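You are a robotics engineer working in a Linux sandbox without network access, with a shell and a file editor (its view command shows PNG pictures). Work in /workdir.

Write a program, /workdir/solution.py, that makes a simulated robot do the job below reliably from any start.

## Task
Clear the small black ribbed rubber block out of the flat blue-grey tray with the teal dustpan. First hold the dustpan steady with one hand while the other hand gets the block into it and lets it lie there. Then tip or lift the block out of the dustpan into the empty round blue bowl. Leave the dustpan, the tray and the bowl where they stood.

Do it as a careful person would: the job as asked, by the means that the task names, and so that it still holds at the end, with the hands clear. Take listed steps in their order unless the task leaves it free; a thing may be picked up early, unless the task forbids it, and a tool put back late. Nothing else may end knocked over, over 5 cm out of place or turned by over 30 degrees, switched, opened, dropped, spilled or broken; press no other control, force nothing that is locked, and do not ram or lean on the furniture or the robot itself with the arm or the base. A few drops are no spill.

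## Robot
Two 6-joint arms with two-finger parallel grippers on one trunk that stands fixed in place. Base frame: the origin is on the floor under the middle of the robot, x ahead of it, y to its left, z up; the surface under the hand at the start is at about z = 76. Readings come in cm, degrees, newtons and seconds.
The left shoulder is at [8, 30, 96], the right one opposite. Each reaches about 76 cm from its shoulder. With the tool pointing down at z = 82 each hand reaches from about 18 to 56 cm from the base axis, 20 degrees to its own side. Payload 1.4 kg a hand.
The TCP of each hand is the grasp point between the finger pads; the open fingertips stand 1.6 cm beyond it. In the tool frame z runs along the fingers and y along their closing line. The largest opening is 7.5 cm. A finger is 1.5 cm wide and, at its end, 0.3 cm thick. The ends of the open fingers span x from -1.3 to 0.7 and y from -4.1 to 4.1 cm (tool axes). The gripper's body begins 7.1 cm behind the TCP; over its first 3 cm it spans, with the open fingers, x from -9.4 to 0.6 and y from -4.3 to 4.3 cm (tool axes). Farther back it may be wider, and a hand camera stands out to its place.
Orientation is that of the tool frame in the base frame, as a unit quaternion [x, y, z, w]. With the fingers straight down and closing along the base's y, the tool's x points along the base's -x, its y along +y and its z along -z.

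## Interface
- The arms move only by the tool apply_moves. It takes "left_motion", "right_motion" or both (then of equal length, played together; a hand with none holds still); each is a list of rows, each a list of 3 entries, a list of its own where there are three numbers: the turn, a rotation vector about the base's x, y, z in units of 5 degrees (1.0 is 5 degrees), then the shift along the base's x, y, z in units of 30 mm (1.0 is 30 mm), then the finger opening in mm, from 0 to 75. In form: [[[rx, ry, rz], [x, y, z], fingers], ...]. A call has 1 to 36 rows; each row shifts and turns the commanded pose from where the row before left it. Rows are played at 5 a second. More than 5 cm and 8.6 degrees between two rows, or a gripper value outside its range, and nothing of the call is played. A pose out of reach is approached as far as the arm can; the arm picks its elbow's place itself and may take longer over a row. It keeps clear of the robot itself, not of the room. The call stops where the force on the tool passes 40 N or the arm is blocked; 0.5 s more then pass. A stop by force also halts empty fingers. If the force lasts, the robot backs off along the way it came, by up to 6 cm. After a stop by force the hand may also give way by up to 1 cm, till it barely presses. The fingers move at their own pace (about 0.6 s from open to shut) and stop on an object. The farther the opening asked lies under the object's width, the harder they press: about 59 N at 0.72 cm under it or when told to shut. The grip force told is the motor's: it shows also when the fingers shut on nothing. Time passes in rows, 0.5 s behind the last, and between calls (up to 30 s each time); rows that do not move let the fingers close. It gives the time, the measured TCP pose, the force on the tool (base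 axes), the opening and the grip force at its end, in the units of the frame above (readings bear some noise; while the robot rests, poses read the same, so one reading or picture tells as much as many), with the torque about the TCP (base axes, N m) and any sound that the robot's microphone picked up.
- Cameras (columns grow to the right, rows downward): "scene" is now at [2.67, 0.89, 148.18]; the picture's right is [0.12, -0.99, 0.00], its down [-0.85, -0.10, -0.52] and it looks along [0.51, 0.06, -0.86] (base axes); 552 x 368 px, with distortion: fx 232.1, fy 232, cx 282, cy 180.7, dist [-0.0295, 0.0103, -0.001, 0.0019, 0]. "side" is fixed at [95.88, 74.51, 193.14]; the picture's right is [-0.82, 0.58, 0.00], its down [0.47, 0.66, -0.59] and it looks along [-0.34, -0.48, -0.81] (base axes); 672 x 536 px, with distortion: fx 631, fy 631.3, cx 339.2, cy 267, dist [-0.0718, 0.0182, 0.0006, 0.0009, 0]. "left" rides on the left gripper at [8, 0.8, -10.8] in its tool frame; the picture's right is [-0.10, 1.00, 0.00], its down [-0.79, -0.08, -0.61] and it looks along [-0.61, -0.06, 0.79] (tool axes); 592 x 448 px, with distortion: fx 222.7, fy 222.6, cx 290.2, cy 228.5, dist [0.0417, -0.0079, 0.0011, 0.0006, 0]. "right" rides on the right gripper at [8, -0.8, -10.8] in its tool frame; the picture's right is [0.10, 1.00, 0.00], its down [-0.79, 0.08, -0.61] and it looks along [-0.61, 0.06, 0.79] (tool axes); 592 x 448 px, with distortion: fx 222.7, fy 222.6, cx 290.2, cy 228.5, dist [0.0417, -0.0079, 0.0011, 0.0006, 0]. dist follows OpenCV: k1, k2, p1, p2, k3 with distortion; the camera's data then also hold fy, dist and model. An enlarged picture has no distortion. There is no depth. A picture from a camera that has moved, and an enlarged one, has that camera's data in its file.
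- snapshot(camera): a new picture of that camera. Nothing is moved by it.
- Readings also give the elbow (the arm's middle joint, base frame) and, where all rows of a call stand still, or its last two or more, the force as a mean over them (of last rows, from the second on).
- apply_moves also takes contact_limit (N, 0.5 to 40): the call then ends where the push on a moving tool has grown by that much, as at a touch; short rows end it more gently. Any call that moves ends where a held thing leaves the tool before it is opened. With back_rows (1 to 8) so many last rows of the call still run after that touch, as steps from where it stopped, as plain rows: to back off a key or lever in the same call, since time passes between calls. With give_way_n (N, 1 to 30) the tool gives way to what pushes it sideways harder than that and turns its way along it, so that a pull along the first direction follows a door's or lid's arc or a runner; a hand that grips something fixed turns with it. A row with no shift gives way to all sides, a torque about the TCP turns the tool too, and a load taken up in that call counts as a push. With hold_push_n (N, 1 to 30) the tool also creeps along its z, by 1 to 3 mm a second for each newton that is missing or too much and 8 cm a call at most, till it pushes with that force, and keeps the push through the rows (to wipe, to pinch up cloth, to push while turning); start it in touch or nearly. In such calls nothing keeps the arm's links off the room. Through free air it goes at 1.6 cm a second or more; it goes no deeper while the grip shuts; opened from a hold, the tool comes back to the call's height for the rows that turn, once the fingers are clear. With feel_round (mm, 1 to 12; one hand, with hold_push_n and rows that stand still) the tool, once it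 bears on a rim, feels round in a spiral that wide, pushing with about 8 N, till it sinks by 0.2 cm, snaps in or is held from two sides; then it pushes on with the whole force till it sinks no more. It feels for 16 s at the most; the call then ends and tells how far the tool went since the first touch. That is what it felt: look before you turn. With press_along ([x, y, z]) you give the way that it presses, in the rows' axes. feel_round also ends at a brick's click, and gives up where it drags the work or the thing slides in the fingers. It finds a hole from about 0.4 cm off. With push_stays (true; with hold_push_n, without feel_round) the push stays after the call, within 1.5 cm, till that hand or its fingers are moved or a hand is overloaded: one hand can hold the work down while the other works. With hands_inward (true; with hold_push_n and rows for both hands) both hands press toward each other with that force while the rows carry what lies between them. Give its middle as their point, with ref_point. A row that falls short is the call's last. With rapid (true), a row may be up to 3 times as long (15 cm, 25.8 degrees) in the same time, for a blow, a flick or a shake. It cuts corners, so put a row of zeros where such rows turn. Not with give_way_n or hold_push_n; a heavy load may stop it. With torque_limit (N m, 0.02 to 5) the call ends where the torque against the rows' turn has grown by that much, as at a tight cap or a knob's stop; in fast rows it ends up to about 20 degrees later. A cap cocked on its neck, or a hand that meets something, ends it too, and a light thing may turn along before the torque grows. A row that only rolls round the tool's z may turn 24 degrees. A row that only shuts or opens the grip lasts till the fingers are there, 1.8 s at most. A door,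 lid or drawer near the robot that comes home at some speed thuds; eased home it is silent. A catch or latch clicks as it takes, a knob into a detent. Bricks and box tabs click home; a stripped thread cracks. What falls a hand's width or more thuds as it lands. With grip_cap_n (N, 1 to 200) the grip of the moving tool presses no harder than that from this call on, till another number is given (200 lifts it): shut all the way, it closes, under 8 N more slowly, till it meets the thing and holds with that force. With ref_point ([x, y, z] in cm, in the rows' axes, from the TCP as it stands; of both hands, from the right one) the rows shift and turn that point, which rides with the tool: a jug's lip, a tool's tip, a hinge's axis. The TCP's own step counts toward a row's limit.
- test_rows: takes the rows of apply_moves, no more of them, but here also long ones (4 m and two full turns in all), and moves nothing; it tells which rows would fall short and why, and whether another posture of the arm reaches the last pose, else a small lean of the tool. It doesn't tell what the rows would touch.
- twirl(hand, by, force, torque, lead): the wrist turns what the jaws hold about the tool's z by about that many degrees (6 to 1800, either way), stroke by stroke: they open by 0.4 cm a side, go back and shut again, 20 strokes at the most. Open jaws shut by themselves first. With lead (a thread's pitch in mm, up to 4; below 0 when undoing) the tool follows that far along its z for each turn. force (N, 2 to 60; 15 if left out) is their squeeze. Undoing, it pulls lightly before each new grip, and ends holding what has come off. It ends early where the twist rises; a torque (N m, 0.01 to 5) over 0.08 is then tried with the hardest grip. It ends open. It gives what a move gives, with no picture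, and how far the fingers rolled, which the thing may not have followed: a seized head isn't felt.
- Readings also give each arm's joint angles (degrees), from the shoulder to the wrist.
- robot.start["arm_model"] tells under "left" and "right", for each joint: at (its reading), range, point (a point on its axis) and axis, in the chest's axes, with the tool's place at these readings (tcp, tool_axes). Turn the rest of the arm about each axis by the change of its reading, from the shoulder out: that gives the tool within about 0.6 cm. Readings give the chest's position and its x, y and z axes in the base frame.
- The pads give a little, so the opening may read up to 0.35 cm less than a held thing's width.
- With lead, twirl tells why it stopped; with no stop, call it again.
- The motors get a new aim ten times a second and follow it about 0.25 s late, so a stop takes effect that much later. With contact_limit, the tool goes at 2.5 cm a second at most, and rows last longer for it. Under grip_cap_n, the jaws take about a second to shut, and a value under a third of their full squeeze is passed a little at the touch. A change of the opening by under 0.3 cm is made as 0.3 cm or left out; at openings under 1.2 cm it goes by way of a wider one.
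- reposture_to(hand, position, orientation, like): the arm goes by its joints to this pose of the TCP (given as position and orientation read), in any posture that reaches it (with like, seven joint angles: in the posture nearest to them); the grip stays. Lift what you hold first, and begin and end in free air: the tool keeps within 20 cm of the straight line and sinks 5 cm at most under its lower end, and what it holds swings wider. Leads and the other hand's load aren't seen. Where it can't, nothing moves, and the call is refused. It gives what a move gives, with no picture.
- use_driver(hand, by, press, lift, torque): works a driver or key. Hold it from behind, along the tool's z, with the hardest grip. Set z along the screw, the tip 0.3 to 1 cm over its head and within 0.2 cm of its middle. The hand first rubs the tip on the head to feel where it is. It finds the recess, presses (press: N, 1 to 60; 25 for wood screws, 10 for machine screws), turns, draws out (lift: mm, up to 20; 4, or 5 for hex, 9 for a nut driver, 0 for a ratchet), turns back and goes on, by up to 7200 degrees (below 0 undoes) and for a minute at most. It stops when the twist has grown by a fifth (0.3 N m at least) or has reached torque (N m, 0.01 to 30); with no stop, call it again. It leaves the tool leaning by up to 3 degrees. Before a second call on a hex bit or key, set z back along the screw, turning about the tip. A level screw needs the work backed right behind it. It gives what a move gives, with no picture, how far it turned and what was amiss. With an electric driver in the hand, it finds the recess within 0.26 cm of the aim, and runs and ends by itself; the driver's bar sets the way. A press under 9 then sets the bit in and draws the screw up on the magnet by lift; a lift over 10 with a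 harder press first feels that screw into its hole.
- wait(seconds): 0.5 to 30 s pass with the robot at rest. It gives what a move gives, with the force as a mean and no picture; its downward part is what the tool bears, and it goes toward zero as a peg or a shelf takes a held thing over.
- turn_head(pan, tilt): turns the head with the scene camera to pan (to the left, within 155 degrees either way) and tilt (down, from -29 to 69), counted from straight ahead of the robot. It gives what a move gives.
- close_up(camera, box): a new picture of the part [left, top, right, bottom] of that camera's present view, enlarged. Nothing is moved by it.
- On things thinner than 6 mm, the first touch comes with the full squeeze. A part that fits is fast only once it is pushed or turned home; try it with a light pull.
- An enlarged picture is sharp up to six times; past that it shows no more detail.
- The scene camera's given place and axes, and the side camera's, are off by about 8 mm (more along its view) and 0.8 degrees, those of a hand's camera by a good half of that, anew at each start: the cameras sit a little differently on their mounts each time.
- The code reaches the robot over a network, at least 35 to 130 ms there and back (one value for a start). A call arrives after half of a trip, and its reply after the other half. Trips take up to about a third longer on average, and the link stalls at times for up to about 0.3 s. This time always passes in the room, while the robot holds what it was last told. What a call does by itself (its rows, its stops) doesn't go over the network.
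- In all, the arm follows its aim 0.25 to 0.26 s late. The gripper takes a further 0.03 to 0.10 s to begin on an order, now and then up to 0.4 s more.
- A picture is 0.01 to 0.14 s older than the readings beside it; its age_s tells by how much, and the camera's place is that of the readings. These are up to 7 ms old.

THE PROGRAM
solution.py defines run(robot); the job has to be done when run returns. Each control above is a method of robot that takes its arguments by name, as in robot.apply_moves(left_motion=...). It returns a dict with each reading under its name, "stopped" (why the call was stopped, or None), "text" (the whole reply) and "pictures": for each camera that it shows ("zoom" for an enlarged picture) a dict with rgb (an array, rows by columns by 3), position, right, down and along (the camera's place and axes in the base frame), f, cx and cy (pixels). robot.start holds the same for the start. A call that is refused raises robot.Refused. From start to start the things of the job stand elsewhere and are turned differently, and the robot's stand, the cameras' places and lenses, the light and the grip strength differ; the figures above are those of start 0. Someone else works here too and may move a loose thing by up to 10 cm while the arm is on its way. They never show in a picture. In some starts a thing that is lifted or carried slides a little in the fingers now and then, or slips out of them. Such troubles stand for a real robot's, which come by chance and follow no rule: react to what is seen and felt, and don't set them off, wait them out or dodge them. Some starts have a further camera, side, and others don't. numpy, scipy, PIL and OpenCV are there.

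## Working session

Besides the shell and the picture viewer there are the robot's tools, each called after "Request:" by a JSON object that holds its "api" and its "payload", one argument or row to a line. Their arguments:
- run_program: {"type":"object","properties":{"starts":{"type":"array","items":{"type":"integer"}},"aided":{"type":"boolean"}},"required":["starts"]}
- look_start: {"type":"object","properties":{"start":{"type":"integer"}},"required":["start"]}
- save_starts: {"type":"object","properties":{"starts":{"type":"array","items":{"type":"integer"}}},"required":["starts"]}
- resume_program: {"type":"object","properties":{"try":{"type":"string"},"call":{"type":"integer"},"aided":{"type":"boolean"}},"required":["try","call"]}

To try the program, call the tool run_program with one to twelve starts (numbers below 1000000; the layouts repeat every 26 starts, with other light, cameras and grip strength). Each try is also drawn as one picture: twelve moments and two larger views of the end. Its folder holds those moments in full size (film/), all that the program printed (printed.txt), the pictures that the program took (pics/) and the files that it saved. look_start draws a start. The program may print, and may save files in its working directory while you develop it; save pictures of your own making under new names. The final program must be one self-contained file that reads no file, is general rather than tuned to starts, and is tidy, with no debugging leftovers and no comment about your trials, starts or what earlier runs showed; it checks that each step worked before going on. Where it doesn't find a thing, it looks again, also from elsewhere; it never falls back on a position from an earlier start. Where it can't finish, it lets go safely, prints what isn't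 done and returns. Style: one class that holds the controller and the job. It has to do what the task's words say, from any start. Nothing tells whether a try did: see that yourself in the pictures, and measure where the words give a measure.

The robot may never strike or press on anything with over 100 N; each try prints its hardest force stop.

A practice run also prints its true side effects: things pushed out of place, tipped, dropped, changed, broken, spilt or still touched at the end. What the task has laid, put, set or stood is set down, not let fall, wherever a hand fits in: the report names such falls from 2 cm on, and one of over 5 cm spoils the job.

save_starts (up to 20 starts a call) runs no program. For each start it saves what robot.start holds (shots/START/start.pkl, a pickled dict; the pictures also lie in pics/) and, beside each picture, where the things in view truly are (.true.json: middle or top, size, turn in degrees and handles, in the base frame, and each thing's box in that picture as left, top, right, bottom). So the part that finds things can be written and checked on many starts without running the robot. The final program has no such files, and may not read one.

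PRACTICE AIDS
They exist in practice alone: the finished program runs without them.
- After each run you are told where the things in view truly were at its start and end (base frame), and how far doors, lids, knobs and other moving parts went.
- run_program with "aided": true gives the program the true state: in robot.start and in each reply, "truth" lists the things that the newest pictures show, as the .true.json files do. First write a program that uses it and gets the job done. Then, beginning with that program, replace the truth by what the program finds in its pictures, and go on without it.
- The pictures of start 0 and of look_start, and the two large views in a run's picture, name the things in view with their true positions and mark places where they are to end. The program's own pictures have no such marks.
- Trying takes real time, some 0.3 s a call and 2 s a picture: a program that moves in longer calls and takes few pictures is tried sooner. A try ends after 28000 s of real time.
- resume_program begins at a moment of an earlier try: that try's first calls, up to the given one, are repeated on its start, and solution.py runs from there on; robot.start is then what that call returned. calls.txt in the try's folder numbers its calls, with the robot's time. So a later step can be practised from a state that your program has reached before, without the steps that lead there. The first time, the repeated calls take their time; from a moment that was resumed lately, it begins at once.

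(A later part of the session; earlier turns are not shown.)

View /tmp/o.png

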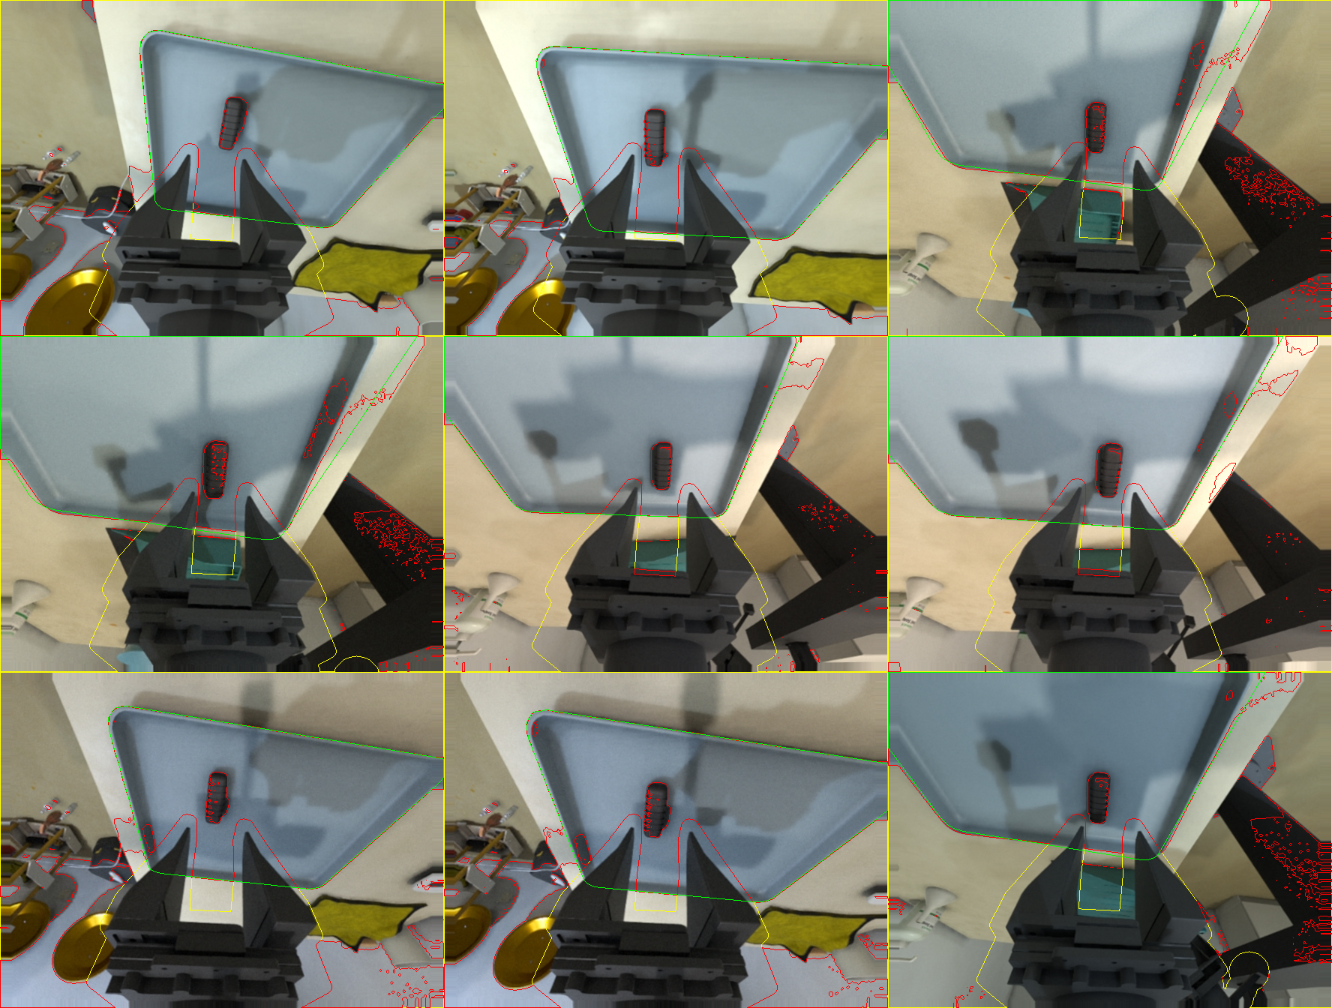

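```bash
cd /workdir && wc dev/main.py && sed -n 1,420p dev/main.py
```

```text
  920  5679 49400 dev/main.py
"""Lay the rubber block from the tray into the held dustpan, then lift it into the bowl.

Lengths are in cm, angles in degrees, and poses are 4 x 4 matrices in the base frame.
The head camera gives the layout; the hand cameras give each thing relative to the fingers;
heights are felt by touch.
"""
import itertools
from collections import namedtuple

import cv2
import numpy as np
from scipy.spatial import cKDTree
from scipy.spatial.transform import Rotation

TABLE = 76.0
FLOOR = 0.5                     # height of the floors of the tray, the dustpan and the bowl

# The dustpan, in a frame under its middle with x toward the lip.
PAN_LIP, PAN_RUBBER, PAN_KNEE, PAN_BACK = 17.15, 12.65, 0.3, -4.4
PAN_HALF_WIDTH, PAN_WALL = 12.2, 4.8
PAN_FLOOR_MIDDLE = np.array([4.0, 0.0, FLOOR])
HANDLE_ROOT, HANDLE_END = np.array([-4.4, 0.0, 4.0]), np.array([-17.15, 0.0, 5.4])
HANDLE_RADIUS = 1.1
BOWL_HEIGHTS, BOWL_RADII = (0.7, 2.0, 9.3), (7.0, 8.7, 12.4)
TRAY_SIZE = np.array([32.0, 24.0, 2.2])
BLOCK_SIZE = np.array([6.6, 2.1, 1.6])
BLOCK_MIDDLE = np.array([0.0, 0.0, FLOOR + BLOCK_SIZE[2] / 2])

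SIDE = {"left": 1.0, "right": -1.0}
DOWN = np.diag([-1.0, 1.0, -1.0])           # fingers down, hand camera on the robot's side
GRIP_POINT = np.array([-0.3, 0.0, 0.8])     # in the tool frame, between the ends of the pads
HAND_CAMERA = np.array([8.0, 0.0, -10.8])
TRUNK_FRONT = 21.0              # the hand cameras stay ahead of this
HOVER, BOWL_HOVER = 8.0, 13.0
BLOCK_OPENING, RELEASE_OPENING, PAN_OPENING = 4.6, 3.2, 5.5
PAN_SQUEEZE, BLOCK_SQUEEZE = 25, 200
GRIP_WIDTHS = {"handle": (1.5, 3.0), "wall": (0.08, 1.0), "block": (1.0, 3.2)}
PITCHES, ROLLS = np.arange(-35.0, 21, 5), np.arange(-32.0, 33, 4)
GOOD_FIT = {"pan": 0.75, "bowl": 0.7, "tray": 0.6, "block": 0.68}

Grip = namedtuple("Grip", "cost pose point yaw pitch roll")
Target = namedtuple("Target", "name points yaws hover")


class Unfinished(Exception):
    """The job can't be carried on."""


def frame(position, rotation):
    """Poses from positions and rotation matrices."""
    position, rotation = np.asarray(position, float), np.asarray(rotation, float)
    pose = np.zeros(np.broadcast_shapes(position.shape[:-1], rotation.shape[:-2]) + (4, 4))
    pose[..., :3, :3], pose[..., :3, 3], pose[..., 3, 3] = rotation, position, 1.0
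    return pose


def euler(axes, *angles):
    """Rotation matrices from (arrays of) angles about the named moving axes."""
    result = np.eye(3)
    for axis, angle in zip(axes, angles):
        k = "XYZ".index(axis)
        i, j = (k + 1) % 3, (k + 2) % 3
        turn = np.zeros(np.shape(angle) + (3, 3))
        turn[..., k, k] = 1.0
        turn[..., i, i] = turn[..., j, j] = np.cos(np.radians(angle))
        turn[..., j, i] = np.sin(np.radians(angle))
        turn[..., i, j] = -turn[..., j, i]
        result = result @ turn
    return result


def standing(x, y, yaw=0.0):
    """The pose of a thing that stands on the table."""
    return frame([x, y, TABLE], euler("Z", yaw))


def placed(pose, points):
    """Points of a pose's own frame in the base frame."""
    origin = pose[..., None, :3, 3] if np.ndim(points) > 1 else pose[..., :3, 3]
    return np.asarray(points, float) @ np.swapaxes(pose[..., :3, :3], -1, -2) + origin


def shifted(pose, shift):
    return frame(pose[..., :3, 3] + shift, pose[..., :3, :3])


def backed(pose, distance):
    """The tool's pose after drawing it back along its fingers."""
    return shifted(pose, -distance * pose[..., :3, 2])


def yaw_of(pose):
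    return np.degrees(np.arctan2(pose[1, 0], pose[0, 0]))


def apart(first, second):
    """The level distance between two poses."""
    return np.linalg.norm(first[:2, 3] - second[:2, 3])


def turn_between(first, second, period=360.0):
    """The least turn about the vertical from one pose to another, for a thing that repeats after the period."""
    return (yaw_of(second) - yaw_of(first) + period / 2) % period - period / 2


def grid(*values):
    return np.array(list(itertools.product(*values)), float)


def ring(radius, height, count):
    angle = np.linspace(0, 2 * np.pi, count, endpoint=False)
    return np.stack([radius * np.cos(angle), radius * np.sin(angle), np.full(count, height)], axis=1)


def wired(part, step):
    """Points along all lines between a part's corners, at most a step apart."""
    return np.vstack([np.linspace(a, b, int(np.linalg.norm(b - a) / step) + 2)
                      for a, b in itertools.combinations(part, 2)])


def cloud(parts, step):
    """Points spread over parts, about a step apart."""
    points = np.vstack([wired(part, step) for part in parts])
    return points[np.unique(np.round(points / step), axis=0, return_index=True)[1]]


class DustpanJob:
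    """The controller of both arms, their sight, and the job."""

    def __init__(self, robot):
        self.robot = robot
        self.state = dict(robot.start)
        self.arms = {hand: self.measure_arm(hand) for hand in SIDE}
        self.aim = {hand: self.pose(hand) for hand in SIDE}
        self.opening = {hand: self.width(hand) for hand in SIDE}
        self.silhouettes, self.edges = self.make_shapes()
        self.hand_balls = {}
        self.table_colours = {camera: self.table_colour(robot.start["pictures"][camera])
                              for camera in ("scene", *SIDE)}
        self.things = {}
        self.scene_box = None
        self.holder, self.picker = "left", "right"
        self.gripped = {hand: None for hand in SIDE}
        self.pan_home = None
        self.taken_from = None

    # ------------------------------------------------------------------ shapes

    @staticmethod
    def make_shapes():
        """For each thing, the convex parts that show its colour, and points on what a hand could hit."""
        w = PAN_HALF_WIDTH
        walls = [grid([PAN_BACK], [-w, w], [0, PAN_WALL])]
        walls += [np.array([[PAN_BACK, y, 0], [PAN_BACK, y, PAN_WALL], [PAN_KNEE, y, PAN_WALL],
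                            [PAN_RUBBER + 2, y, 0.6], [PAN_RUBBER + 2, y, 0.2]]) for y in (-w, w)]
        floor = grid([PAN_BACK, PAN_RUBBER], [-w, w], [0.4])
        comb = grid([PAN_BACK + 1.5], [-w, w], [PAN_WALL - 0.8])
        section = ring(HANDLE_RADIUS, 0, 10)[:, [2, 0, 1]]
        handle = np.vstack([HANDLE_ROOT + section, HANDLE_END + [1.2, 0, -0.1] + section, HANDLE_END + 0.4 * section])
        x, y, z = TRAY_SIZE / [2, 2, 1]
        tray = np.vstack([corner + ring(2.0, 0, 12) for corner in grid([2 - x, x - 2], [2 - y, y - 2], [z])])
        rim = [grid([-x, x], [side], [z]) for side in (-y, y)] + [grid([side], [-y, y], [z]) for side in (-x, x)]
        x, y, z = BLOCK_SIZE / 2
        block = np.vstack([BLOCK_MIDDLE + grid([-a, a], [-b, b], [-c, c])
                           for a, b, c in ((x, y - 0.5, z - 0.45), (x - 0.5, y, z - 0.4), (x - 0.5, y - 0.4, z))])
        bowl = [ring(np.interp(z, BOWL_HEIGHTS, BOWL_RADII), z, 72) for z in np.linspace(2, BOWL_HEIGHTS[-1], 8)]
        silhouettes = {"pan": [wired(part, 2.0) for part in walls + [floor]] + [handle],
                       "tray": [tray], "bowl": bowl[-1:], "block": [block]}
        edges = {"pan": cloud(walls + [comb, handle], 0.8), "tray": cloud(rim, 0.6), "bowl": np.vstack(bowl)}
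        return silhouettes, edges

    @staticmethod
    def hand_parts(opening):
        """The gripper's plate and fingers as convex parts in the tool frame."""
        parts = [grid([-9.4, -0.3], [-4.5, 4.5], [-6.3, -9.0])]
        for side in (-1, 1):
            inner = side * opening / 2
            tip = grid([-1.1, 0.6], [inner, inner + side * 0.3], [1.6])
            waist = grid([-2.5, 0.6], [inner, inner + side * 1.0], [-1.5])
            root = grid([-9.0, 0.0], [inner, inner + side * 2.6], [-5.6, -7.1])
            parts += [np.vstack([tip, waist]), np.vstack([waist, root])]
        return parts

    def body(self, hand, poses, opening):
        """The hand and its arm at these tool poses as balls: their middles and radii."""
        key = (hand, round(opening, 1))
        if key not in self.hand_balls:
            skin = cloud(self.hand_parts(opening), 1.4)
            stalk = np.linspace([-1.5, 0, -15.0], [8.6, 0.8 * SIDE[hand], -11.6], 6)
            motor = np.linspace([-4.4, 0, -10.0], [-4.4, 0, -17.0], 3)
            self.hand_balls[key] = np.vstack([skin, stalk, motor]), np.r_[np.zeros(len(skin)), [0.7] * 5, 1.7, [3.4] * 3]
        middles, radii = self.hand_balls[key]
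        joints = self.joints(hand, poses)[0]
        _, elbow, forearm, wrist = self.chain(hand, joints)
        bulge = wrist + 6.5 * euler("ZY", joints[..., 0], joints[..., 3])[..., 0]
        arm = [np.linspace(elbow, forearm, 7, axis=-2), np.linspace(wrist, bulge, 2, axis=-2)]
        return np.concatenate([placed(poses, middles), *arm], axis=-2), np.r_[radii, [4.3] * 9]

    # ------------------------------------------------------------------ kinematics

    def measure_arm(self, hand):
        """Link lengths and offsets from the robot's own arm model."""
        model = self.robot.start["arm_model"][hand]
        chest = np.array(self.robot.start["chest position"])
        base, shoulder, _, elbow, forearm, hinge, roll = np.array(model["point"]) + chest
        axis = np.array(model["axis"][6])
        wrist = roll + axis * np.dot(hinge - roll, axis)
        lower, link = forearm - elbow, wrist - forearm
        bend = np.degrees(np.arctan2(lower[2], np.hypot(*lower[:2])) + np.arctan2(-link[0], -link[2]))
        return {"base": np.r_[base[:2], shoulder[2]], "offset": np.hypot(*(shoulder - base)[:2]),
                "links": [np.linalg.norm(part) for part in (elbow - shoulder, lower, link)],
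                "wrist": np.array(model["tool_axes"]) @ (wrist - chest - model["tcp"]),
                "wrist_zero": model["at"][4] - bend}

    def joints(self, hand, poses):
        """The arm's angles at tool poses, and whether it reaches them with some room to spare."""
        arm = self.arms[hand]
        upper, lower, link = arm["links"]
        x, y, z = np.moveaxis(placed(poses, arm["wrist"]) - arm["base"], -1, 0)
        bearing = np.degrees(np.arctan2(y, x))
        local = euler("Z", -bearing) @ poses[..., :3, :3] @ DOWN
        pitch = np.arctan2(local[..., 0, 2], local[..., 2, 2])
        swing = -np.arcsin(np.clip(local[..., 1, 2], -1, 1))
        twist = np.arctan2(local[..., 1, 0], local[..., 1, 1])
        out, up = np.hypot(x, y) - arm["offset"] + link * np.sin(pitch), z + link * np.cos(pitch)
        span, rise = np.hypot(out, up), np.arctan2(up, out)
        first = rise + np.arccos(np.clip((span ** 2 + upper ** 2 - lower ** 2) / (2 * span * upper), -1, 1))
        second = rise - np.arccos(np.clip((span ** 2 + lower ** 2 - upper ** 2) / (2 * span * lower), -1, 1))
        angles = np.stack([bearing, *np.degrees([first, second, pitch, swing, twist])], axis=-1)
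        wrist = arm["wrist_zero"] + angles[..., 2] + angles[..., 3]
        reached = ((span > 15) & (span < upper + lower - 1.6) & (np.abs(wrist) < 82)
                   & (np.abs(angles[..., 4]) < 78) & (np.abs(angles[..., 5]) < 106)
                   & (placed(poses, HAND_CAMERA)[..., 0] > TRUNK_FRONT))
        return angles, reached

    def chain(self, hand, joints):
        """Where the shoulder, the elbow, the forearm's end and the wrist lie."""
        arm = self.arms[hand]
        bearing, first, second, pitch = np.moveaxis(joints[..., :4], -1, 0)
        points = [arm["base"]]
        for length, rise in zip([arm["offset"], *arm["links"]], (0.0, first, second, -90 - pitch)):
            points.append(points[-1] + length * euler("ZY", bearing, -rise)[..., 0])
        return points[1:]

    def tool_at(self, hand, joints):
        rotation = euler("ZYXZ", *np.moveaxis(joints[..., [0, 3, 4, 5]], -1, 0)) @ DOWN
        return frame(self.chain(hand, joints)[-1] - rotation @ self.arms[hand]["wrist"], rotation)

    # ------------------------------------------------------------------ planning

    def obstacles(self, hand, things=None, other_pose=None):
        """A search tree of all that a hand has to keep clear of, the other arm included."""
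        things = {**self.things, **(things or {})}
        other = "left" if hand == "right" else "right"
        middles, radii = self.body(other, self.pose(other) if other_pose is None else other_pose, self.width(other))
        ways = np.vstack([grid(*[(-1, 1)] * 3) / np.sqrt(3), np.eye(3), -np.eye(3)])
        clouds = [(middles[:, None] + (radii[:, None, None] + 1.0) * ways).reshape(-1, 3)]
        clouds += [placed(things[name], points) for name, points in self.edges.items() if name in things]
        return cKDTree(np.vstack(clouds), leafsize=32)

    def clearance(self, hand, poses, opening, obstacles, fingers_may_touch=False):
        """The least room round the hand at each pose; the fingers need less than the rest."""
        middles, radii = self.body(hand, poses, opening)
        depth = np.einsum("...pk,...k->...p", middles - poses[..., None, :3, 3], poses[..., :3, 2])
        fingers = (depth > -4.5) & (radii == 0)
        room = np.empty(depth.shape)
        for part in (radii == 0, radii > 0):
            reach = 3.6 + radii[part].max()
            room[..., part] = obstacles.query(middles[..., part, :], distance_upper_bound=reach)[0] - radii[part]
        above = middles[..., 2] - radii - TABLE - FLOOR
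        return np.where(fingers, room + (9.0 if fingers_may_touch else 1.0), np.minimum(room, above)).min(axis=-1)

    def reachable_grips(self, hand, points, yaws, pitches=PITCHES, rolls=ROLLS, hover=HOVER):
        """All grips at the points that the arm reaches, cheapest first, as a Grip of arrays.

        Yaw is the direction of the gripped bar, pitch the lean along it, and roll the lean across it.
        """
        index, yaw, pitch, roll = (a.ravel() for a in np.meshgrid(np.arange(len(points)), yaws, pitches, rolls))
        point, rotation = np.asarray(points)[index], euler("ZXY", yaw, roll, pitch) @ DOWN
        poses = frame(point - rotation @ GRIP_POINT, rotation)
        joints, reached = self.joints(hand, poses)
        cost = (roll / 22) ** 2 + (pitch / 28) ** 2 + (joints[:, 5] / 150) ** 2
        order = np.flatnonzero(reached & self.joints(hand, backed(poses, hover))[1])
        order = order[np.argsort(cost[order])]
        return Grip(*(column[order] for column in (cost, poses, point, yaw, pitch, roll)))

    def clearest(self, hand, grips, opening, obstacles, extra=0.0, limit=np.inf, fingers_may_touch=False):
        """The best of these grips once the room round the hand is counted in; None if none costs under the limit."""
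        cost = grips.cost + extra
        order = np.argsort(cost)
        best = None
        for first in range(0, min(len(order), 1200), 8):
            batch = order[first:first + 8]
            if cost[batch[0]] >= limit:
                break
            room = self.clearance(hand, grips.pose[batch], opening, obstacles, fingers_may_touch)
            total = np.where(room > 0.7, cost[batch] + np.maximum(3.2 - room, 0) ** 2, np.inf)
            k = np.argmin(total)
            if total[k] < limit:
                limit, best = total[k], Grip(total[k], *(column[batch[k]] for column in grips[1:]))
        return best

    def plan_hold(self, pan, pull):
        """A grip on the dustpan that allows this pull and leaves its floor free: by the handle, else by a wall."""
        handle = [HANDLE_ROOT + share * (HANDLE_END - HANDLE_ROOT) for share in (0.6, 0.35)]
        wall = [[x, y, FLOOR + 1.3] for x in (0.5, 3.5, 6.5, 9.0) for y in (-PAN_HALF_WIDTH, PAN_HALF_WIDTH)]
        moved = shifted(pan, pull)
        obstacles = self.obstacles(self.holder, {"pan": pan})
        for points, rolls in ((handle, ROLLS[2:-2]), (wall, [0.0])):
            grips = self.reachable_grips(self.holder, placed(pan, points), yaw_of(pan) + np.array([0, 180]),
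                                         np.arange(-45.0, 46, 5), rolls)
            pulled = shifted(grips.pose, pull)
            reached = self.joints(self.holder, pulled)[1] & self.joints(self.holder, backed(pulled, HOVER))[1]
            middles, radii = self.body(self.holder, pulled, 2.0)
            room = (np.linalg.norm(middles[..., :2] - placed(moved, PAN_FLOOR_MIDDLE)[:2], axis=-1) - radii).min(axis=-1)
            extra = np.where(reached, (np.maximum(14 - room, 0) / 3.5) ** 2, np.inf)
            grip = self.clearest(self.holder, grips, PAN_OPENING, obstacles, extra, fingers_may_touch=True)
            if grip:
                return grip
        return None

    def possible_pulls(self, pan):
        """Shifts of the dustpan toward the robot that keep it on the bench and off the tray and the bowl."""
        lip = np.linspace([PAN_LIP, -PAN_HALF_WIDTH, 0], [PAN_LIP, PAN_HALF_WIDTH, 0], 25)
        outline = placed(pan, np.vstack([self.edges["pan"], lip]))
        others = [placed(self.things[name], self.edges[name]) for name in ("tray", "bowl")]
        bench_front = min(points[points[:, 2] < TABLE + 2.5, 0].min() for points in others)
        longest = placed(pan, PAN_FLOOR_MIDDLE)[0] - 7.0 - bench_front
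        pulls = grid(-np.linspace(0, longest, 4)[1:], [-3.0, 0.0, 2.0, 4.0, 6.0], [0.0]) if longest > 3 else np.zeros((0, 3))
        ways = np.linspace(0, pulls, 5)[:, :, None]
        free = np.ones(len(pulls), bool)
        for points in others:
            gaps = cKDTree(points).query(outline + ways)[0].min(axis=-1)
            free &= gaps.min(axis=0) > np.minimum(gaps[0], 3.5) - 0.3
        return [np.zeros(3), *pulls[free]]

    def plan_pan(self):
        """How to hold the dustpan, how far to draw it near, and where the block is to lie for both hands."""
        pan, options = self.things["pan"], []
        for pull in self.possible_pulls(pan):
            hold = self.plan_hold(pan, pull)
            if hold is None:
                continue
            moved = shifted(pan, pull)
            scenes = (self.obstacles(self.picker, {"pan": moved}, shifted(hold.pose, pull)),
                      self.obstacles(self.holder, {"pan": moved}, self.parking(self.picker)))
            effort = 0.5 * hold.cost + (1.2 + 0.08 * np.linalg.norm(pull) if pull.any() else 0.0)
            for spot in grid([3.0, 4.5, 6.0], [-5.0, -2.5, 0.0, 2.5, 5.0], [BLOCK_MIDDLE[2]]):
                grips = [self.reachable_grips(hand, [placed(moved, spot)], np.arange(0, 360, 20), PITCHES[1::2], ROLLS[::2])
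                         for hand in (self.picker, self.holder)]
                for yaw in range(0, 180, 20):
                    lays, takes = (Grip(*(column[g.yaw % 180 == yaw] for column in g)) for g in grips)
                    takes = takes._replace(cost=takes.cost + self.taking_cost(takes))
                    if len(lays.cost) and len(takes.cost):
                        bound = effort + lays.cost.min() + takes.cost.min()
                        options.append((bound, effort, lays, takes, scenes, (hold, pull, spot, yaw)))
        best_cost, best = np.inf, None
        for bound, effort, lays, takes, scenes, plan in sorted(options, key=lambda option: option[0]):
            if bound >= best_cost:
                break
            spare = best_cost - effort
            lay = self.clearest(self.picker, lays, RELEASE_OPENING, scenes[0], limit=spare - takes.cost.min())
            take = lay and self.clearest(self.holder, takes, BLOCK_OPENING, scenes[1], limit=spare - lay.cost)
            if take:
                best_cost, best = effort + lay.cost + take.cost, plan
        if best is None:
            raise Unfinished("the dustpan stands where the hands can't both work on it")
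        return best

    @staticmethod
    def taking_cost(grips):
        """A lean across the block keeps one open finger off the floor, so it costs more at taking than at laying."""
        return (grips.roll / 14) ** 2

    def plan_lay(self, hand, target, pitch):
        """The best way to lay the block, held at this pitch, at one of the target's points and yaws; or None."""
        points = placed(self.things[target.name], target.points)
        grips = self.reachable_grips(hand, points, target.yaws, pitch + np.arange(-10, 11, 5), ROLLS, target.hover)
        extra = ((grips.pitch - pitch) / 12) ** 2 + (np.linalg.norm(grips.point - points[0], axis=1) / 4) ** 2
        return self.clearest(hand, grips, RELEASE_OPENING, self.obstacles(hand), extra)

    def plan_take(self, hand, target):
        """The grip on the block, and the opening for it, that serves best for laying it at the target."""
        block = self.things["block"]
        lays = [self.plan_lay(hand, target, pitch) for pitch in PITCHES[1::2]]
        grips = self.reachable_grips(hand, placed(block, BLOCK_MIDDLE + grid([0, -1.2, 1.2], [0], [0])),
                                     yaw_of(block) + np.array([0, 180]))
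        extra = (np.interp(grips.pitch, PITCHES[1::2], [lay.cost if lay else 50.0 for lay in lays])
                 + self.taking_cost(grips) + np.linalg.norm(grips.point[:, :2] - block[:2, 3], axis=1))
        obstacles = self.obstacles(hand)
        options = []
        for opening, cost in ((BLOCK_OPENING, 0.0), (RELEASE_OPENING + 0.2, 1.5)):
            grip = self.clearest(hand, grips, opening, obstacles, extra + cost)
            if grip:
                options.append((grip, opening))
        if not options:
            raise Unfinished("the block lies where the hand can't take it")
        return min(options, key=lambda option: option[0].cost)

    @staticmethod
    def parking(hand):
        return frame([28.0, 40.0 * SIDE[hand], TABLE + 20], DOWN)

    # ------------------------------------------------------------------ motion

    def pose(self, hand):
        return frame(self.state[f"{hand}_position"], Rotation.from_quat(self.state[f"{hand}_orientation"]).as_matrix())

    def width(self, hand):
        return self.state[f"{hand}_width"]

    def play(self, hand, path, **options):
        """Lead a hand's aim through these poses, one row each; tell whether it went all the way."""
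        path = np.concatenate([[self.aim[hand]], path])
        turns = Rotation.from_matrix(path[1:, :3, :3] @ np.swapaxes(path[:-1, :3, :3], 1, 2)).as_rotvec(degrees=True)
        rows = [[(turn / 5).tolist(), (shift / 3).tolist(), float(np.clip(10 * self.opening[hand], 0, 75))]
                for turn, shift in zip(turns, np.diff(path[:, :3, 3], axis=0))]
        for first in range(0, len(rows), 36):
            reply = self.robot.apply_moves(**{f"{hand}_motion": rows[first:first + 36]}, **options)
            self.state.update(reply)
```

```bash
cd /workdir && sed -n 420,800p dev/main.py
```

```text
            self.state.update(reply)
            if reply["stopped"] or "out of reach" in reply["text"]:
                self.aim[hand] = self.pose(hand)
                return False
        self.aim[hand] = path[-1]
        return True

    def glide(self, hand, goal, step=2.0):
        """Lead the aim straight to a pose."""
        start = self.aim[hand]
        shift = goal[:3, 3] - start[:3, 3]
        turn = Rotation.from_matrix(goal[:3, :3] @ start[:3, :3].T).as_rotvec(degrees=True)
        count = int(max(np.linalg.norm(shift) / step, np.linalg.norm(turn) / 5)) + 1
        share = np.arange(1, count + 1)[:, None] / count
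        rotations = Rotation.from_rotvec(share * turn, degrees=True).as_matrix() @ start[:3, :3]
        return self.play(hand, frame(start[:3, 3] + share * shift, rotations))

    def steer(self, hand, goal, step=2.0, tries=3):
        """Bring the tool itself, which trails its aim, straight to a pose."""
        for attempt in range(tries):
            error = goal[:3, 3] - self.pose(hand)[:3, 3]
            if attempt and np.linalg.norm(error) < 0.3:
                break
            if not self.glide(hand, frame(self.aim[hand][:3, 3] + error, goal[:3, :3]), step):
                return False
        return True

    def travel(self, hand, goal):
        """Go to a pose by way of the joints, arching over whatever stands in the way."""
        obstacles = self.obstacles(hand)
        start, end = self.joints(hand, np.array([self.aim[hand], goal]))[0]
        share = np.linspace(0, 1, 41)[:, None]
        arch = np.minimum(1, 1.6 * np.sin(np.pi * share)) * [0, 1, 1, -1, 0, 0]

        def lack_of_room(lift):
            poses = self.tool_at(hand, start + share * (end - start) + lift * arch)
            room = self.clearance(hand, poses, self.opening[hand], obstacles)
            room = np.minimum(room, obstacles.query(placed(poses, GRIP_POINT))[0] - 2.0)
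            return (np.maximum(3.5 - room, 0) ** 2).sum() + 0.2 * lift

        joints = start + share * (end - start) + min((0, 2, 4, 7, 10, 14), key=lack_of_room) * arch
        poses = self.tool_at(hand, joints)
        turns = Rotation.from_matrix(poses[1:, :3, :3] @ np.swapaxes(poses[:-1, :3, :3], 1, 2)).magnitude()
        rows = np.maximum(np.linalg.norm(np.diff(poses[:, :3, 3], axis=0), axis=1) / 2.6, np.degrees(turns) / 6.5)
        rows = np.r_[0, np.cumsum(rows + 1e-6)]
        marks = np.linspace(0, rows[-1], int(rows[-1]) + 2)[1:]
        joints = np.stack([np.interp(marks, rows, column) for column in joints.T], axis=1)
        return self.play(hand, np.concatenate([self.tool_at(hand, joints[:-1]), [goal]]))

    def touch_down(self, hand, goal):
        """Lower the tool until it rests lightly on the floor that is expected at the goal."""
        lowest = placed(goal, np.vstack(self.hand_parts(self.width(hand))))[:, 2].min()
        goal = shifted(goal, [0, 0, max(TABLE + FLOOR - lowest, 0.0)])
        if not self.steer(hand, shifted(goal, [0, 0, 2.0]), tries=1):
            return False
        stalls = 0
        for _ in range(12):
            before = self.pose(hand)[:3, 3]
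            sideways = 0.0 if stalls else np.clip(0.7 * (goal[:3, 3] - before), -0.6, 0.6)
            if not self.glide(hand, shifted(self.aim[hand], sideways * np.array([1, 1, 0]) + [0, 0, -0.6])):
                return False
            height = self.pose(hand)[2, 3]
            stalls = stalls + 1 if before[2] - height < 0.15 else 0
            if stalls == (2 if height < goal[2, 3] + 0.9 else 4):
                self.glide(hand, shifted(self.aim[hand], [0, 0, 0.6 * stalls + 0.2]))
                return height < goal[2, 3] + 1.5
        return False

    def fingers(self, hand, opening, **options):
        self.opening[hand] = opening
        self.play(hand, [self.aim[hand]] * 3, **options)
        return self.width(hand)

    def withdraw(self, hand, distance=HOVER):
        """Lift off the floor, then draw back along the fingers."""
        pose = self.pose(hand)
        return self.play(hand, np.concatenate([shifted(pose, grid([0], [0], [0.3, 1.2])),
                                               [backed(shifted(pose, [0, 0, 1.0]), d)
                                                for d in np.linspace(0, distance - 0.5, int(distance / 2) + 1)[1:]]]))

    def park(self, hand):
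        for _ in range(2):
            if apart(self.aim[hand], self.parking(hand)) < 1.0 or self.travel(hand, self.parking(hand)):
                return
        raise Unfinished(f"the {hand} arm is blocked")

    # ------------------------------------------------------------------ sight

    @staticmethod
    def project(view, points):
        """Pixels and depths of points."""
        local = (points - view["position"]) @ np.array([view["right"], view["down"], view["along"]]).T
        depth = local[..., 2]
        return local[..., :2] / np.maximum(depth, 0.1)[..., None] * view["f"] + [view["cx"], view["cy"]], depth

    @staticmethod
    def ground(view, pixels, height):
        """Where the rays through pixels meet a level plane."""
        u, v = np.moveaxis((np.asarray(pixels, float) - [view["cx"], view["cy"]]) / view["f"], -1, 0)
        rays = u[..., None] * view["right"] + v[..., None] * view["down"] + view["along"]
        return view["position"] + rays * ((height - view["position"][2]) / np.minimum(rays[..., 2:], -1e-3))

    def draw(self, view, parts, pose, scale=1.0):
        """The silhouette of convex parts at a pose."""
        canvas = np.zeros([int(n * scale) for n in view["rgb"].shape[:2]], np.uint8)
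        for part in parts:
            pixels, depth = self.project(view, placed(pose, part))
            pixels = (pixels[depth > 1.0] + 0.5) * scale - 0.5
            if len(pixels) > 2:
                cv2.fillConvexPoly(canvas, cv2.convexHull(np.int32(pixels * 16)), 1, cv2.LINE_8, 4)
        return canvas.astype(np.float32)

    @staticmethod
    def colours(rgb):
        """The logs of green over red, of blue over green, and of green."""
        red, green, blue = cv2.split(np.log(cv2.GaussianBlur(rgb.astype(np.float32), (0, 0), 1.0) + 4))
        return green - red, blue - green, green

    def table_colour(self, view):
        """The bench top's colour in a camera, against which all other colours are judged."""
        pixels, depth = self.project(view, grid(np.linspace(42, 78, 40), np.linspace(-50, 50, 80), [TABLE]))
        seen = (depth > 1) & np.all((pixels >= 0) & (pixels < view["rgb"].shape[1::-1]), axis=1)
        u, v = pixels[seen].astype(int).T
        samples = np.stack([channel[v, u] for channel in self.colours(view["rgb"])], axis=1)
        samples = samples[samples[:, 2] > np.percentile(samples[:, 2], 90) - 0.6]
        coolness = samples[:, 0] + samples[:, 1]
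        return np.median(samples[coolness < np.percentile(coolness, 10) + 0.2, :2], axis=0)

    def look(self, camera):
        """A new picture, ready for finding things: of the bench for the head, else the hand's whole view."""
        if camera in SIDE:
            return self.prepare(camera, self.robot.snapshot(camera=camera)["pictures"][camera])
        if self.scene_box is None:
            self.robot.turn_head(pan=0, tilt=55)
            picture = self.robot.snapshot(camera=camera)["pictures"][camera]
            pixels = self.project(picture, grid([34, 86], [-54, 54], [TABLE]))[0]
            self.scene_box = np.clip([pixels.min(axis=0), pixels.max(axis=0)], 0, picture["rgb"].shape[1::-1])
        box = [int(edge) for edge in self.scene_box.ravel()]
        return self.prepare(camera, self.robot.close_up(camera=camera, box=box)["pictures"]["zoom"])

    def prepare(self, camera, picture):
        """Undo a picture's distortion, and add what the robot leaves open in it and each thing's colour mask."""
        view = dict(picture, camera=camera)
        if "dist" in picture:
            lens, plain = (np.array([[view["f"], 0, view["cx"]], [0, fy, view["cy"]], [0, 0, 1]])
                           for fy in (view["fy"], view["f"]))
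            maps = cv2.initUndistortRectifyMap(lens, np.array(view["dist"]), None, plain,
                                               view["rgb"].shape[1::-1], cv2.CV_32FC1)
            view["rgb"] = cv2.remap(view["rgb"], *maps, cv2.INTER_LINEAR, borderMode=cv2.BORDER_REPLICATE)
        hidden = np.zeros(view["rgb"].shape[:2], np.float32)
        for hand in SIDE:
            hidden += self.draw(view, self.hand_parts(self.width(hand)), self.pose(hand))
            if hand != camera:
                middles, radii = self.body(hand, self.pose(hand), self.width(hand))
                for pixel, depth, radius in zip(*self.project(view, middles), radii):
                    if 0 < radius < depth:
                        cv2.circle(hidden, np.int32(pixel).tolist(), int(view["f"] * (radius + 1) / depth), 1, -1)
        view["open"] = cv2.dilate(hidden, cv2.getStructuringElement(cv2.MORPH_ELLIPSE, (17, 17))) == 0

        cyan, blue, light = self.colours(view["rgb"])
        cyan, blue = cyan - self.table_colours[camera][0], blue - self.table_colours[camera][1]
        kernel = np.ones((int(view["f"] * 5.0 / max(view["position"][2] - TABLE, 14)) | 1,) * 2, np.uint8)
        dark = cv2.morphologyEx(light, cv2.MORPH_BLACKHAT, kernel)
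        dull = cv2.morphologyEx(np.clip(cyan, 0.15, 0.55), cv2.MORPH_BLACKHAT, kernel)
        view["black"] = dark + 1.6 * dull
        view["tinted"] = (cyan > 0.14) & (cyan - blue > -0.02)
        view["masks"] = {"pan": [(cyan > 0.27) & (cyan - blue > 0.24) & (blue > -0.08)],
                         "bowl": [(cyan > 0.25) & (cyan - blue < 0.24) & (blue > 0.22)],
                         "tray": [(cyan + blue > 0.2) & (cyan > 0.07) & (cyan < 0.27) & (dark < 0.9)],
                         "block": [(view["black"] > level) & (cyan < 0.36) for level in (0.4, 0.55, 0.75, 1.0)]}
        return view

    def fit(self, view, name, starts, mask):
        """The pose at which a thing's silhouette covers its colour best, and how well (0 to 1).

        Large things in a hand's camera are also fitted in height and lean: that takes up the
        difference between the hand's true pose and its reading.
        """
        parts = self.silhouettes[name]
        mask = mask & view["open"]
        free = view["camera"] in SIDE and name != "block"
        pivot = self.pose(view["camera"])[:3, 3] if free else np.zeros(3)

        def shrunk(scale):
            return [cv2.resize(image.astype(np.float32), [int(n * scale) for n in mask.shape[::-1]],
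                               interpolation=cv2.INTER_AREA) for image in (mask, view["open"])]

        def moved(change):
            lean = euler("XY", *change[3:5])
            return frame(pivot - lean @ pivot, lean) @ frame(start[:3, 3] + change[:3], euler("Z", change[5]) @ start[:3, :3])

        def misfit(change):
            return cv2.GaussianBlur(self.draw(view, parts, moved(change), scale) * visible - seen, (0, 0), blur).ravel()

        seen, visible = shrunk(0.5)
        start = min(starts, key=lambda pose: np.abs(self.draw(view, parts, pose, 0.5) * visible - seen).sum())
        size = np.sqrt(mask.sum() + 1)
        used = [0, 1] + ([2, 3, 4] if free else []) + ([] if name == "bowl" else [5])
        steps = np.diag([0.25, 0.25, 0.25, 1.0, 1.0, 4.0 if name == "block" else 1.2])[used]
        spread = np.array([30, 30, 0.5, 2.5, 2.5, 90])[used]
        change = np.zeros(6)
        for scale, blur, stride in ((0.5, size / 30, 2.5), (1.0, 1.5, 0.8)):
            seen, visible = shrunk(scale)
            prior = (scale * max(size / 20, 2) / spread) ** 2
            for _ in range(8):
                slopes = np.array([(misfit(change + step) - misfit(change - step)) / (2 * step.sum())
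                                   for step in stride * steps], float)
                update = np.linalg.solve(slopes @ slopes.T + np.diag(prior), slopes @ misfit(change) + prior * change[used])
                change[used] -= update
                if np.all(np.abs(update) < 0.15 * stride * steps.sum(axis=1)):
                    break
        drawn = (self.draw(view, parts, moved(change)) > 0) & view["open"]
        near = cv2.dilate(drawn.astype(np.uint8), np.ones((int(size / 3) + 3,) * 2, np.uint8)) > 0
        return moved(change), (drawn & mask).sum() / max((drawn | mask & near).sum(), 1)

    def patches(self, view, name):
        """The patches of a thing's colour that have about its size: a first guess at its pose, and the mask."""
        height = TABLE + (BOWL_HEIGHTS[-1] if name == "bowl" else 1.4)
        for mask in view["masks"][name]:
            mask = (mask & view["open"]).astype(np.uint8)
            for operation in (cv2.MORPH_CLOSE, cv2.MORPH_OPEN):
                mask = cv2.morphologyEx(mask, operation, np.ones((3, 3), np.uint8))
            for contour in cv2.findContours(mask, cv2.RETR_EXTERNAL, cv2.CHAIN_APPROX_SIMPLE)[0]:
                outline = self.ground(view, contour[:, 0], height)[:, :2].astype(np.float32)
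                (x, y), sides, angle = cv2.minAreaRect(outline)
                if name == "block":
                    cut_off = contour.min() == 0 or np.any(contour.max(axis=0) + 1 == mask.shape[::-1])
                    likely = 4.0 < max(sides) < 11 and 1.2 < min(sides) < 5.5 and not cut_off
                else:
                    likely = 170 < cv2.contourArea(outline) < 1100
                if likely and 28 < x < 85 and abs(y) < 58:
                    patch = cv2.drawContours(np.zeros_like(mask), [contour], 0, 1, -1) > 0
                    yield standing(x, y, angle + 90 * (sides[1] > sides[0])), patch

    def contrast(self, view, block):
        """How much blacker the block's silhouette is than nearly all that lies round it."""
        drawn = self.draw(view, self.silhouettes["block"], block).astype(np.uint8)
        gap = cv2.distanceTransform(1 - drawn, cv2.DIST_L2, 3) / np.sqrt(drawn.sum() + 1)
        inside, around = view["open"] & (drawn > 0), view["open"] & (gap > 0.1) & (gap < 0.3)
        if not (inside.any() and around.any()):
            return 0.0
        return np.median(view["black"][inside]) - np.percentile(view["black"][around], 85)

    def find(self, view, name, near=None, within=np.inf):
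        """Search a picture for a patch of a thing's colour and shape; its pose, or None."""
        turns = {"pan": range(0, 360, 15), "tray": range(0, 180, 15), "block": (-20, 0, 20), "bowl": [0]}[name]
        best_score, best = -np.inf, None
        for guess, patch in self.patches(view, name):
            distance = 0.0 if near is None else apart(guess, near)
            if distance > within:
                continue
            pose, quality = self.fit(view, name, [guess @ frame([0, 0, 0], euler("Z", turn)) for turn in turns], patch)
            score = quality - 0.01 * distance
            if name == "block":
                contrast = self.contrast(view, pose)
                quality *= contrast > 0.35
                score += 0.5 * min(contrast, 0.5) + 0.2 * bool(self.resting_place(pose))
            if quality > GOOD_FIT[name] and score > best_score:
                best_score, best = score, pose
        return best

    def refind(self, hand, name, expected):
        """A thing in a hand's camera, near where it is expected and turned as little as its shape allows; or None."""
        view = self.look(hand)
        if name == "block":
            pose = self.find(view, name, expected, within=12)
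            if pose is None:
                return None
            return standing(*pose[:2, 3], yaw_of(expected) + turn_between(expected, pose, 180))
        starts = [shifted(expected, shift) for shift in grid(*[np.arange(-9, 10, 3)] * 2, [0])]
        mask, = view["masks"][name]
        view["open"] &= mask | ~view["tinted"]      # glare and shade tell neither for nor against
        pose, quality = self.fit(view, name, starts, mask)
        return pose if quality > GOOD_FIT[name] else None

    def resting_place(self, block):
        """The name of the thing that the block lies in, or None."""
        inside = {"bowl": lambda x, y: np.hypot(x, y) < BOWL_RADII[1],
                  "pan": lambda x, y: PAN_BACK < x < PAN_RUBBER - 1.5 and abs(y) < PAN_HALF_WIDTH,
                  "tray": lambda x, y: abs(x) < TRAY_SIZE[0] / 2 - 1 and abs(y) < TRAY_SIZE[1] / 2 - 1}
        for name, holds in inside.items():
            if name in self.things and holds(*(np.linalg.inv(self.things[name]) @ block)[:2, 3]):
                return name
        return None

    def views(self, hand):
        """Pictures of the bench: from the head, and then from a hand that is led over it."""
        for _ in range(2):
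            yield self.look("scene")
        for y in (25.0, 5.0, -8.0):
            lookout = frame([42.0, y * SIDE[hand], TABLE + 22], euler("Z", (y - 30) * SIDE[hand]) @ DOWN)
            if self.clearance(hand, lookout, self.opening[hand], self.obstacles(hand)) > 4 and self.travel(hand, lookout):
                yield self.look(hand)

    def survey(self, hand, names):
        """Take a hand out of the head camera's view and find things; look from elsewhere for those that it misses."""
        self.park(hand)
        missing = list(names)
        for view in self.views(hand):
            for name in list(missing):
                pose = self.find(view, name)
                if pose is not None:
                    self.things[name] = standing(*pose[:2, 3], yaw_of(pose))
                    missing.remove(name)
            if not missing:
                break
        self.park(hand)
        if missing:
            raise Unfinished("can't find the " + " or the ".join(missing))

    # ------------------------------------------------------------------ handling

    def approach(self, hand, name, pose, heights, tolerance):
        """Come down toward a tool pose on or in a thing, and correct it by the hand's camera at each height.

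        Gives the corrected pose; or None if the way is blocked or the thing is not where the head camera saw it.
        """
        expected = self.things[name]
        for height in heights:
            hover = backed(pose, height)
            if not (self.travel(hand, hover) if height == heights[0] else self.steer(hand, hover, tries=1)):
                return None
            seen = self.refind(hand, name, expected)
            if seen is None:
                return None
            if apart(seen, expected) > tolerance or abs(turn_between(expected, seen)) > 5 * tolerance:
                self.things[name] = standing(*seen[:2, 3], yaw_of(seen))
                return None
            pose, expected = seen @ np.linalg.inv(expected) @ pose, seen
        return pose

    def holds(self, hand, name):
        """Whether the fingers are shut on that thing, going by their opening."""
        return self.gripped[hand] == name and GRIP_WIDTHS[name][0] < self.width(hand) < GRIP_WIDTHS[name][1]

    def grip(self, hand, name, squeeze):
        self.fingers(hand, 0.0, grip_cap_n=squeeze)
        self.gripped[hand] = name

    def release(self, hand, opening, distance=HOVER):
        self.fingers(hand, opening)
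        self.gripped[hand] = None
        self.withdraw(hand, distance)

    def grip_pan(self, hold, tolerance):
        """Take hold of the dustpan; tell whether its handle or wall is then between the fingers."""
        hand = self.holder
        self.opening[hand] = PAN_OPENING
        pose = self.approach(hand, "pan", hold.pose, (HOVER, 4.5), tolerance)
        if pose is None:
            return False
        if self.steer(hand, pose, step=1.5):
            by_handle = abs((np.linalg.inv(self.things["pan"]) @ hold.pose)[1, 3]) < PAN_HALF_WIDTH / 2
            self.grip(hand, "handle" if by_handle else "wall", PAN_SQUEEZE)
        if not self.holds_pan():
            self.release(hand, PAN_OPENING)
        return self.holds_pan()

    def holds_pan(self):
        return self.holds(self.holder, "handle") or self.holds(self.holder, "wall")

    def slide_pan(self, shift, turn=0.0):
        """Slide the held dustpan over the bench, turning it about its middle."""
        hand, pan, before = self.holder, self.things["pan"], self.pose(self.holder)
        goal = frame(pan[:3, 3] + shift, euler("Z", turn) @ pan[:3, :3]) @ np.linalg.inv(pan) @ before
        self.steer(hand, goal, step=0.8)
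        pan = self.pose(hand) @ np.linalg.inv(before) @ pan
        self.things["pan"] = standing(*pan[:2, 3], yaw_of(pan))

    def take_block(self, hand, target, tolerance):
        """Try to pick the block up so that it can be laid at the target; the grip's pitch."""
        grip, self.opening[hand] = self.plan_take(hand, target)
        hover = BOWL_HOVER if self.resting_place(self.things["block"]) == "bowl" else HOVER
        pose = self.approach(hand, "block", grip.pose, (hover, 5.0), tolerance)
        if pose is not None:
            if self.touch_down(hand, pose):
                self.grip(hand, "block", BLOCK_SQUEEZE)
                self.taken_from = pose
            self.withdraw(hand, hover)
        return grip.pitch
```

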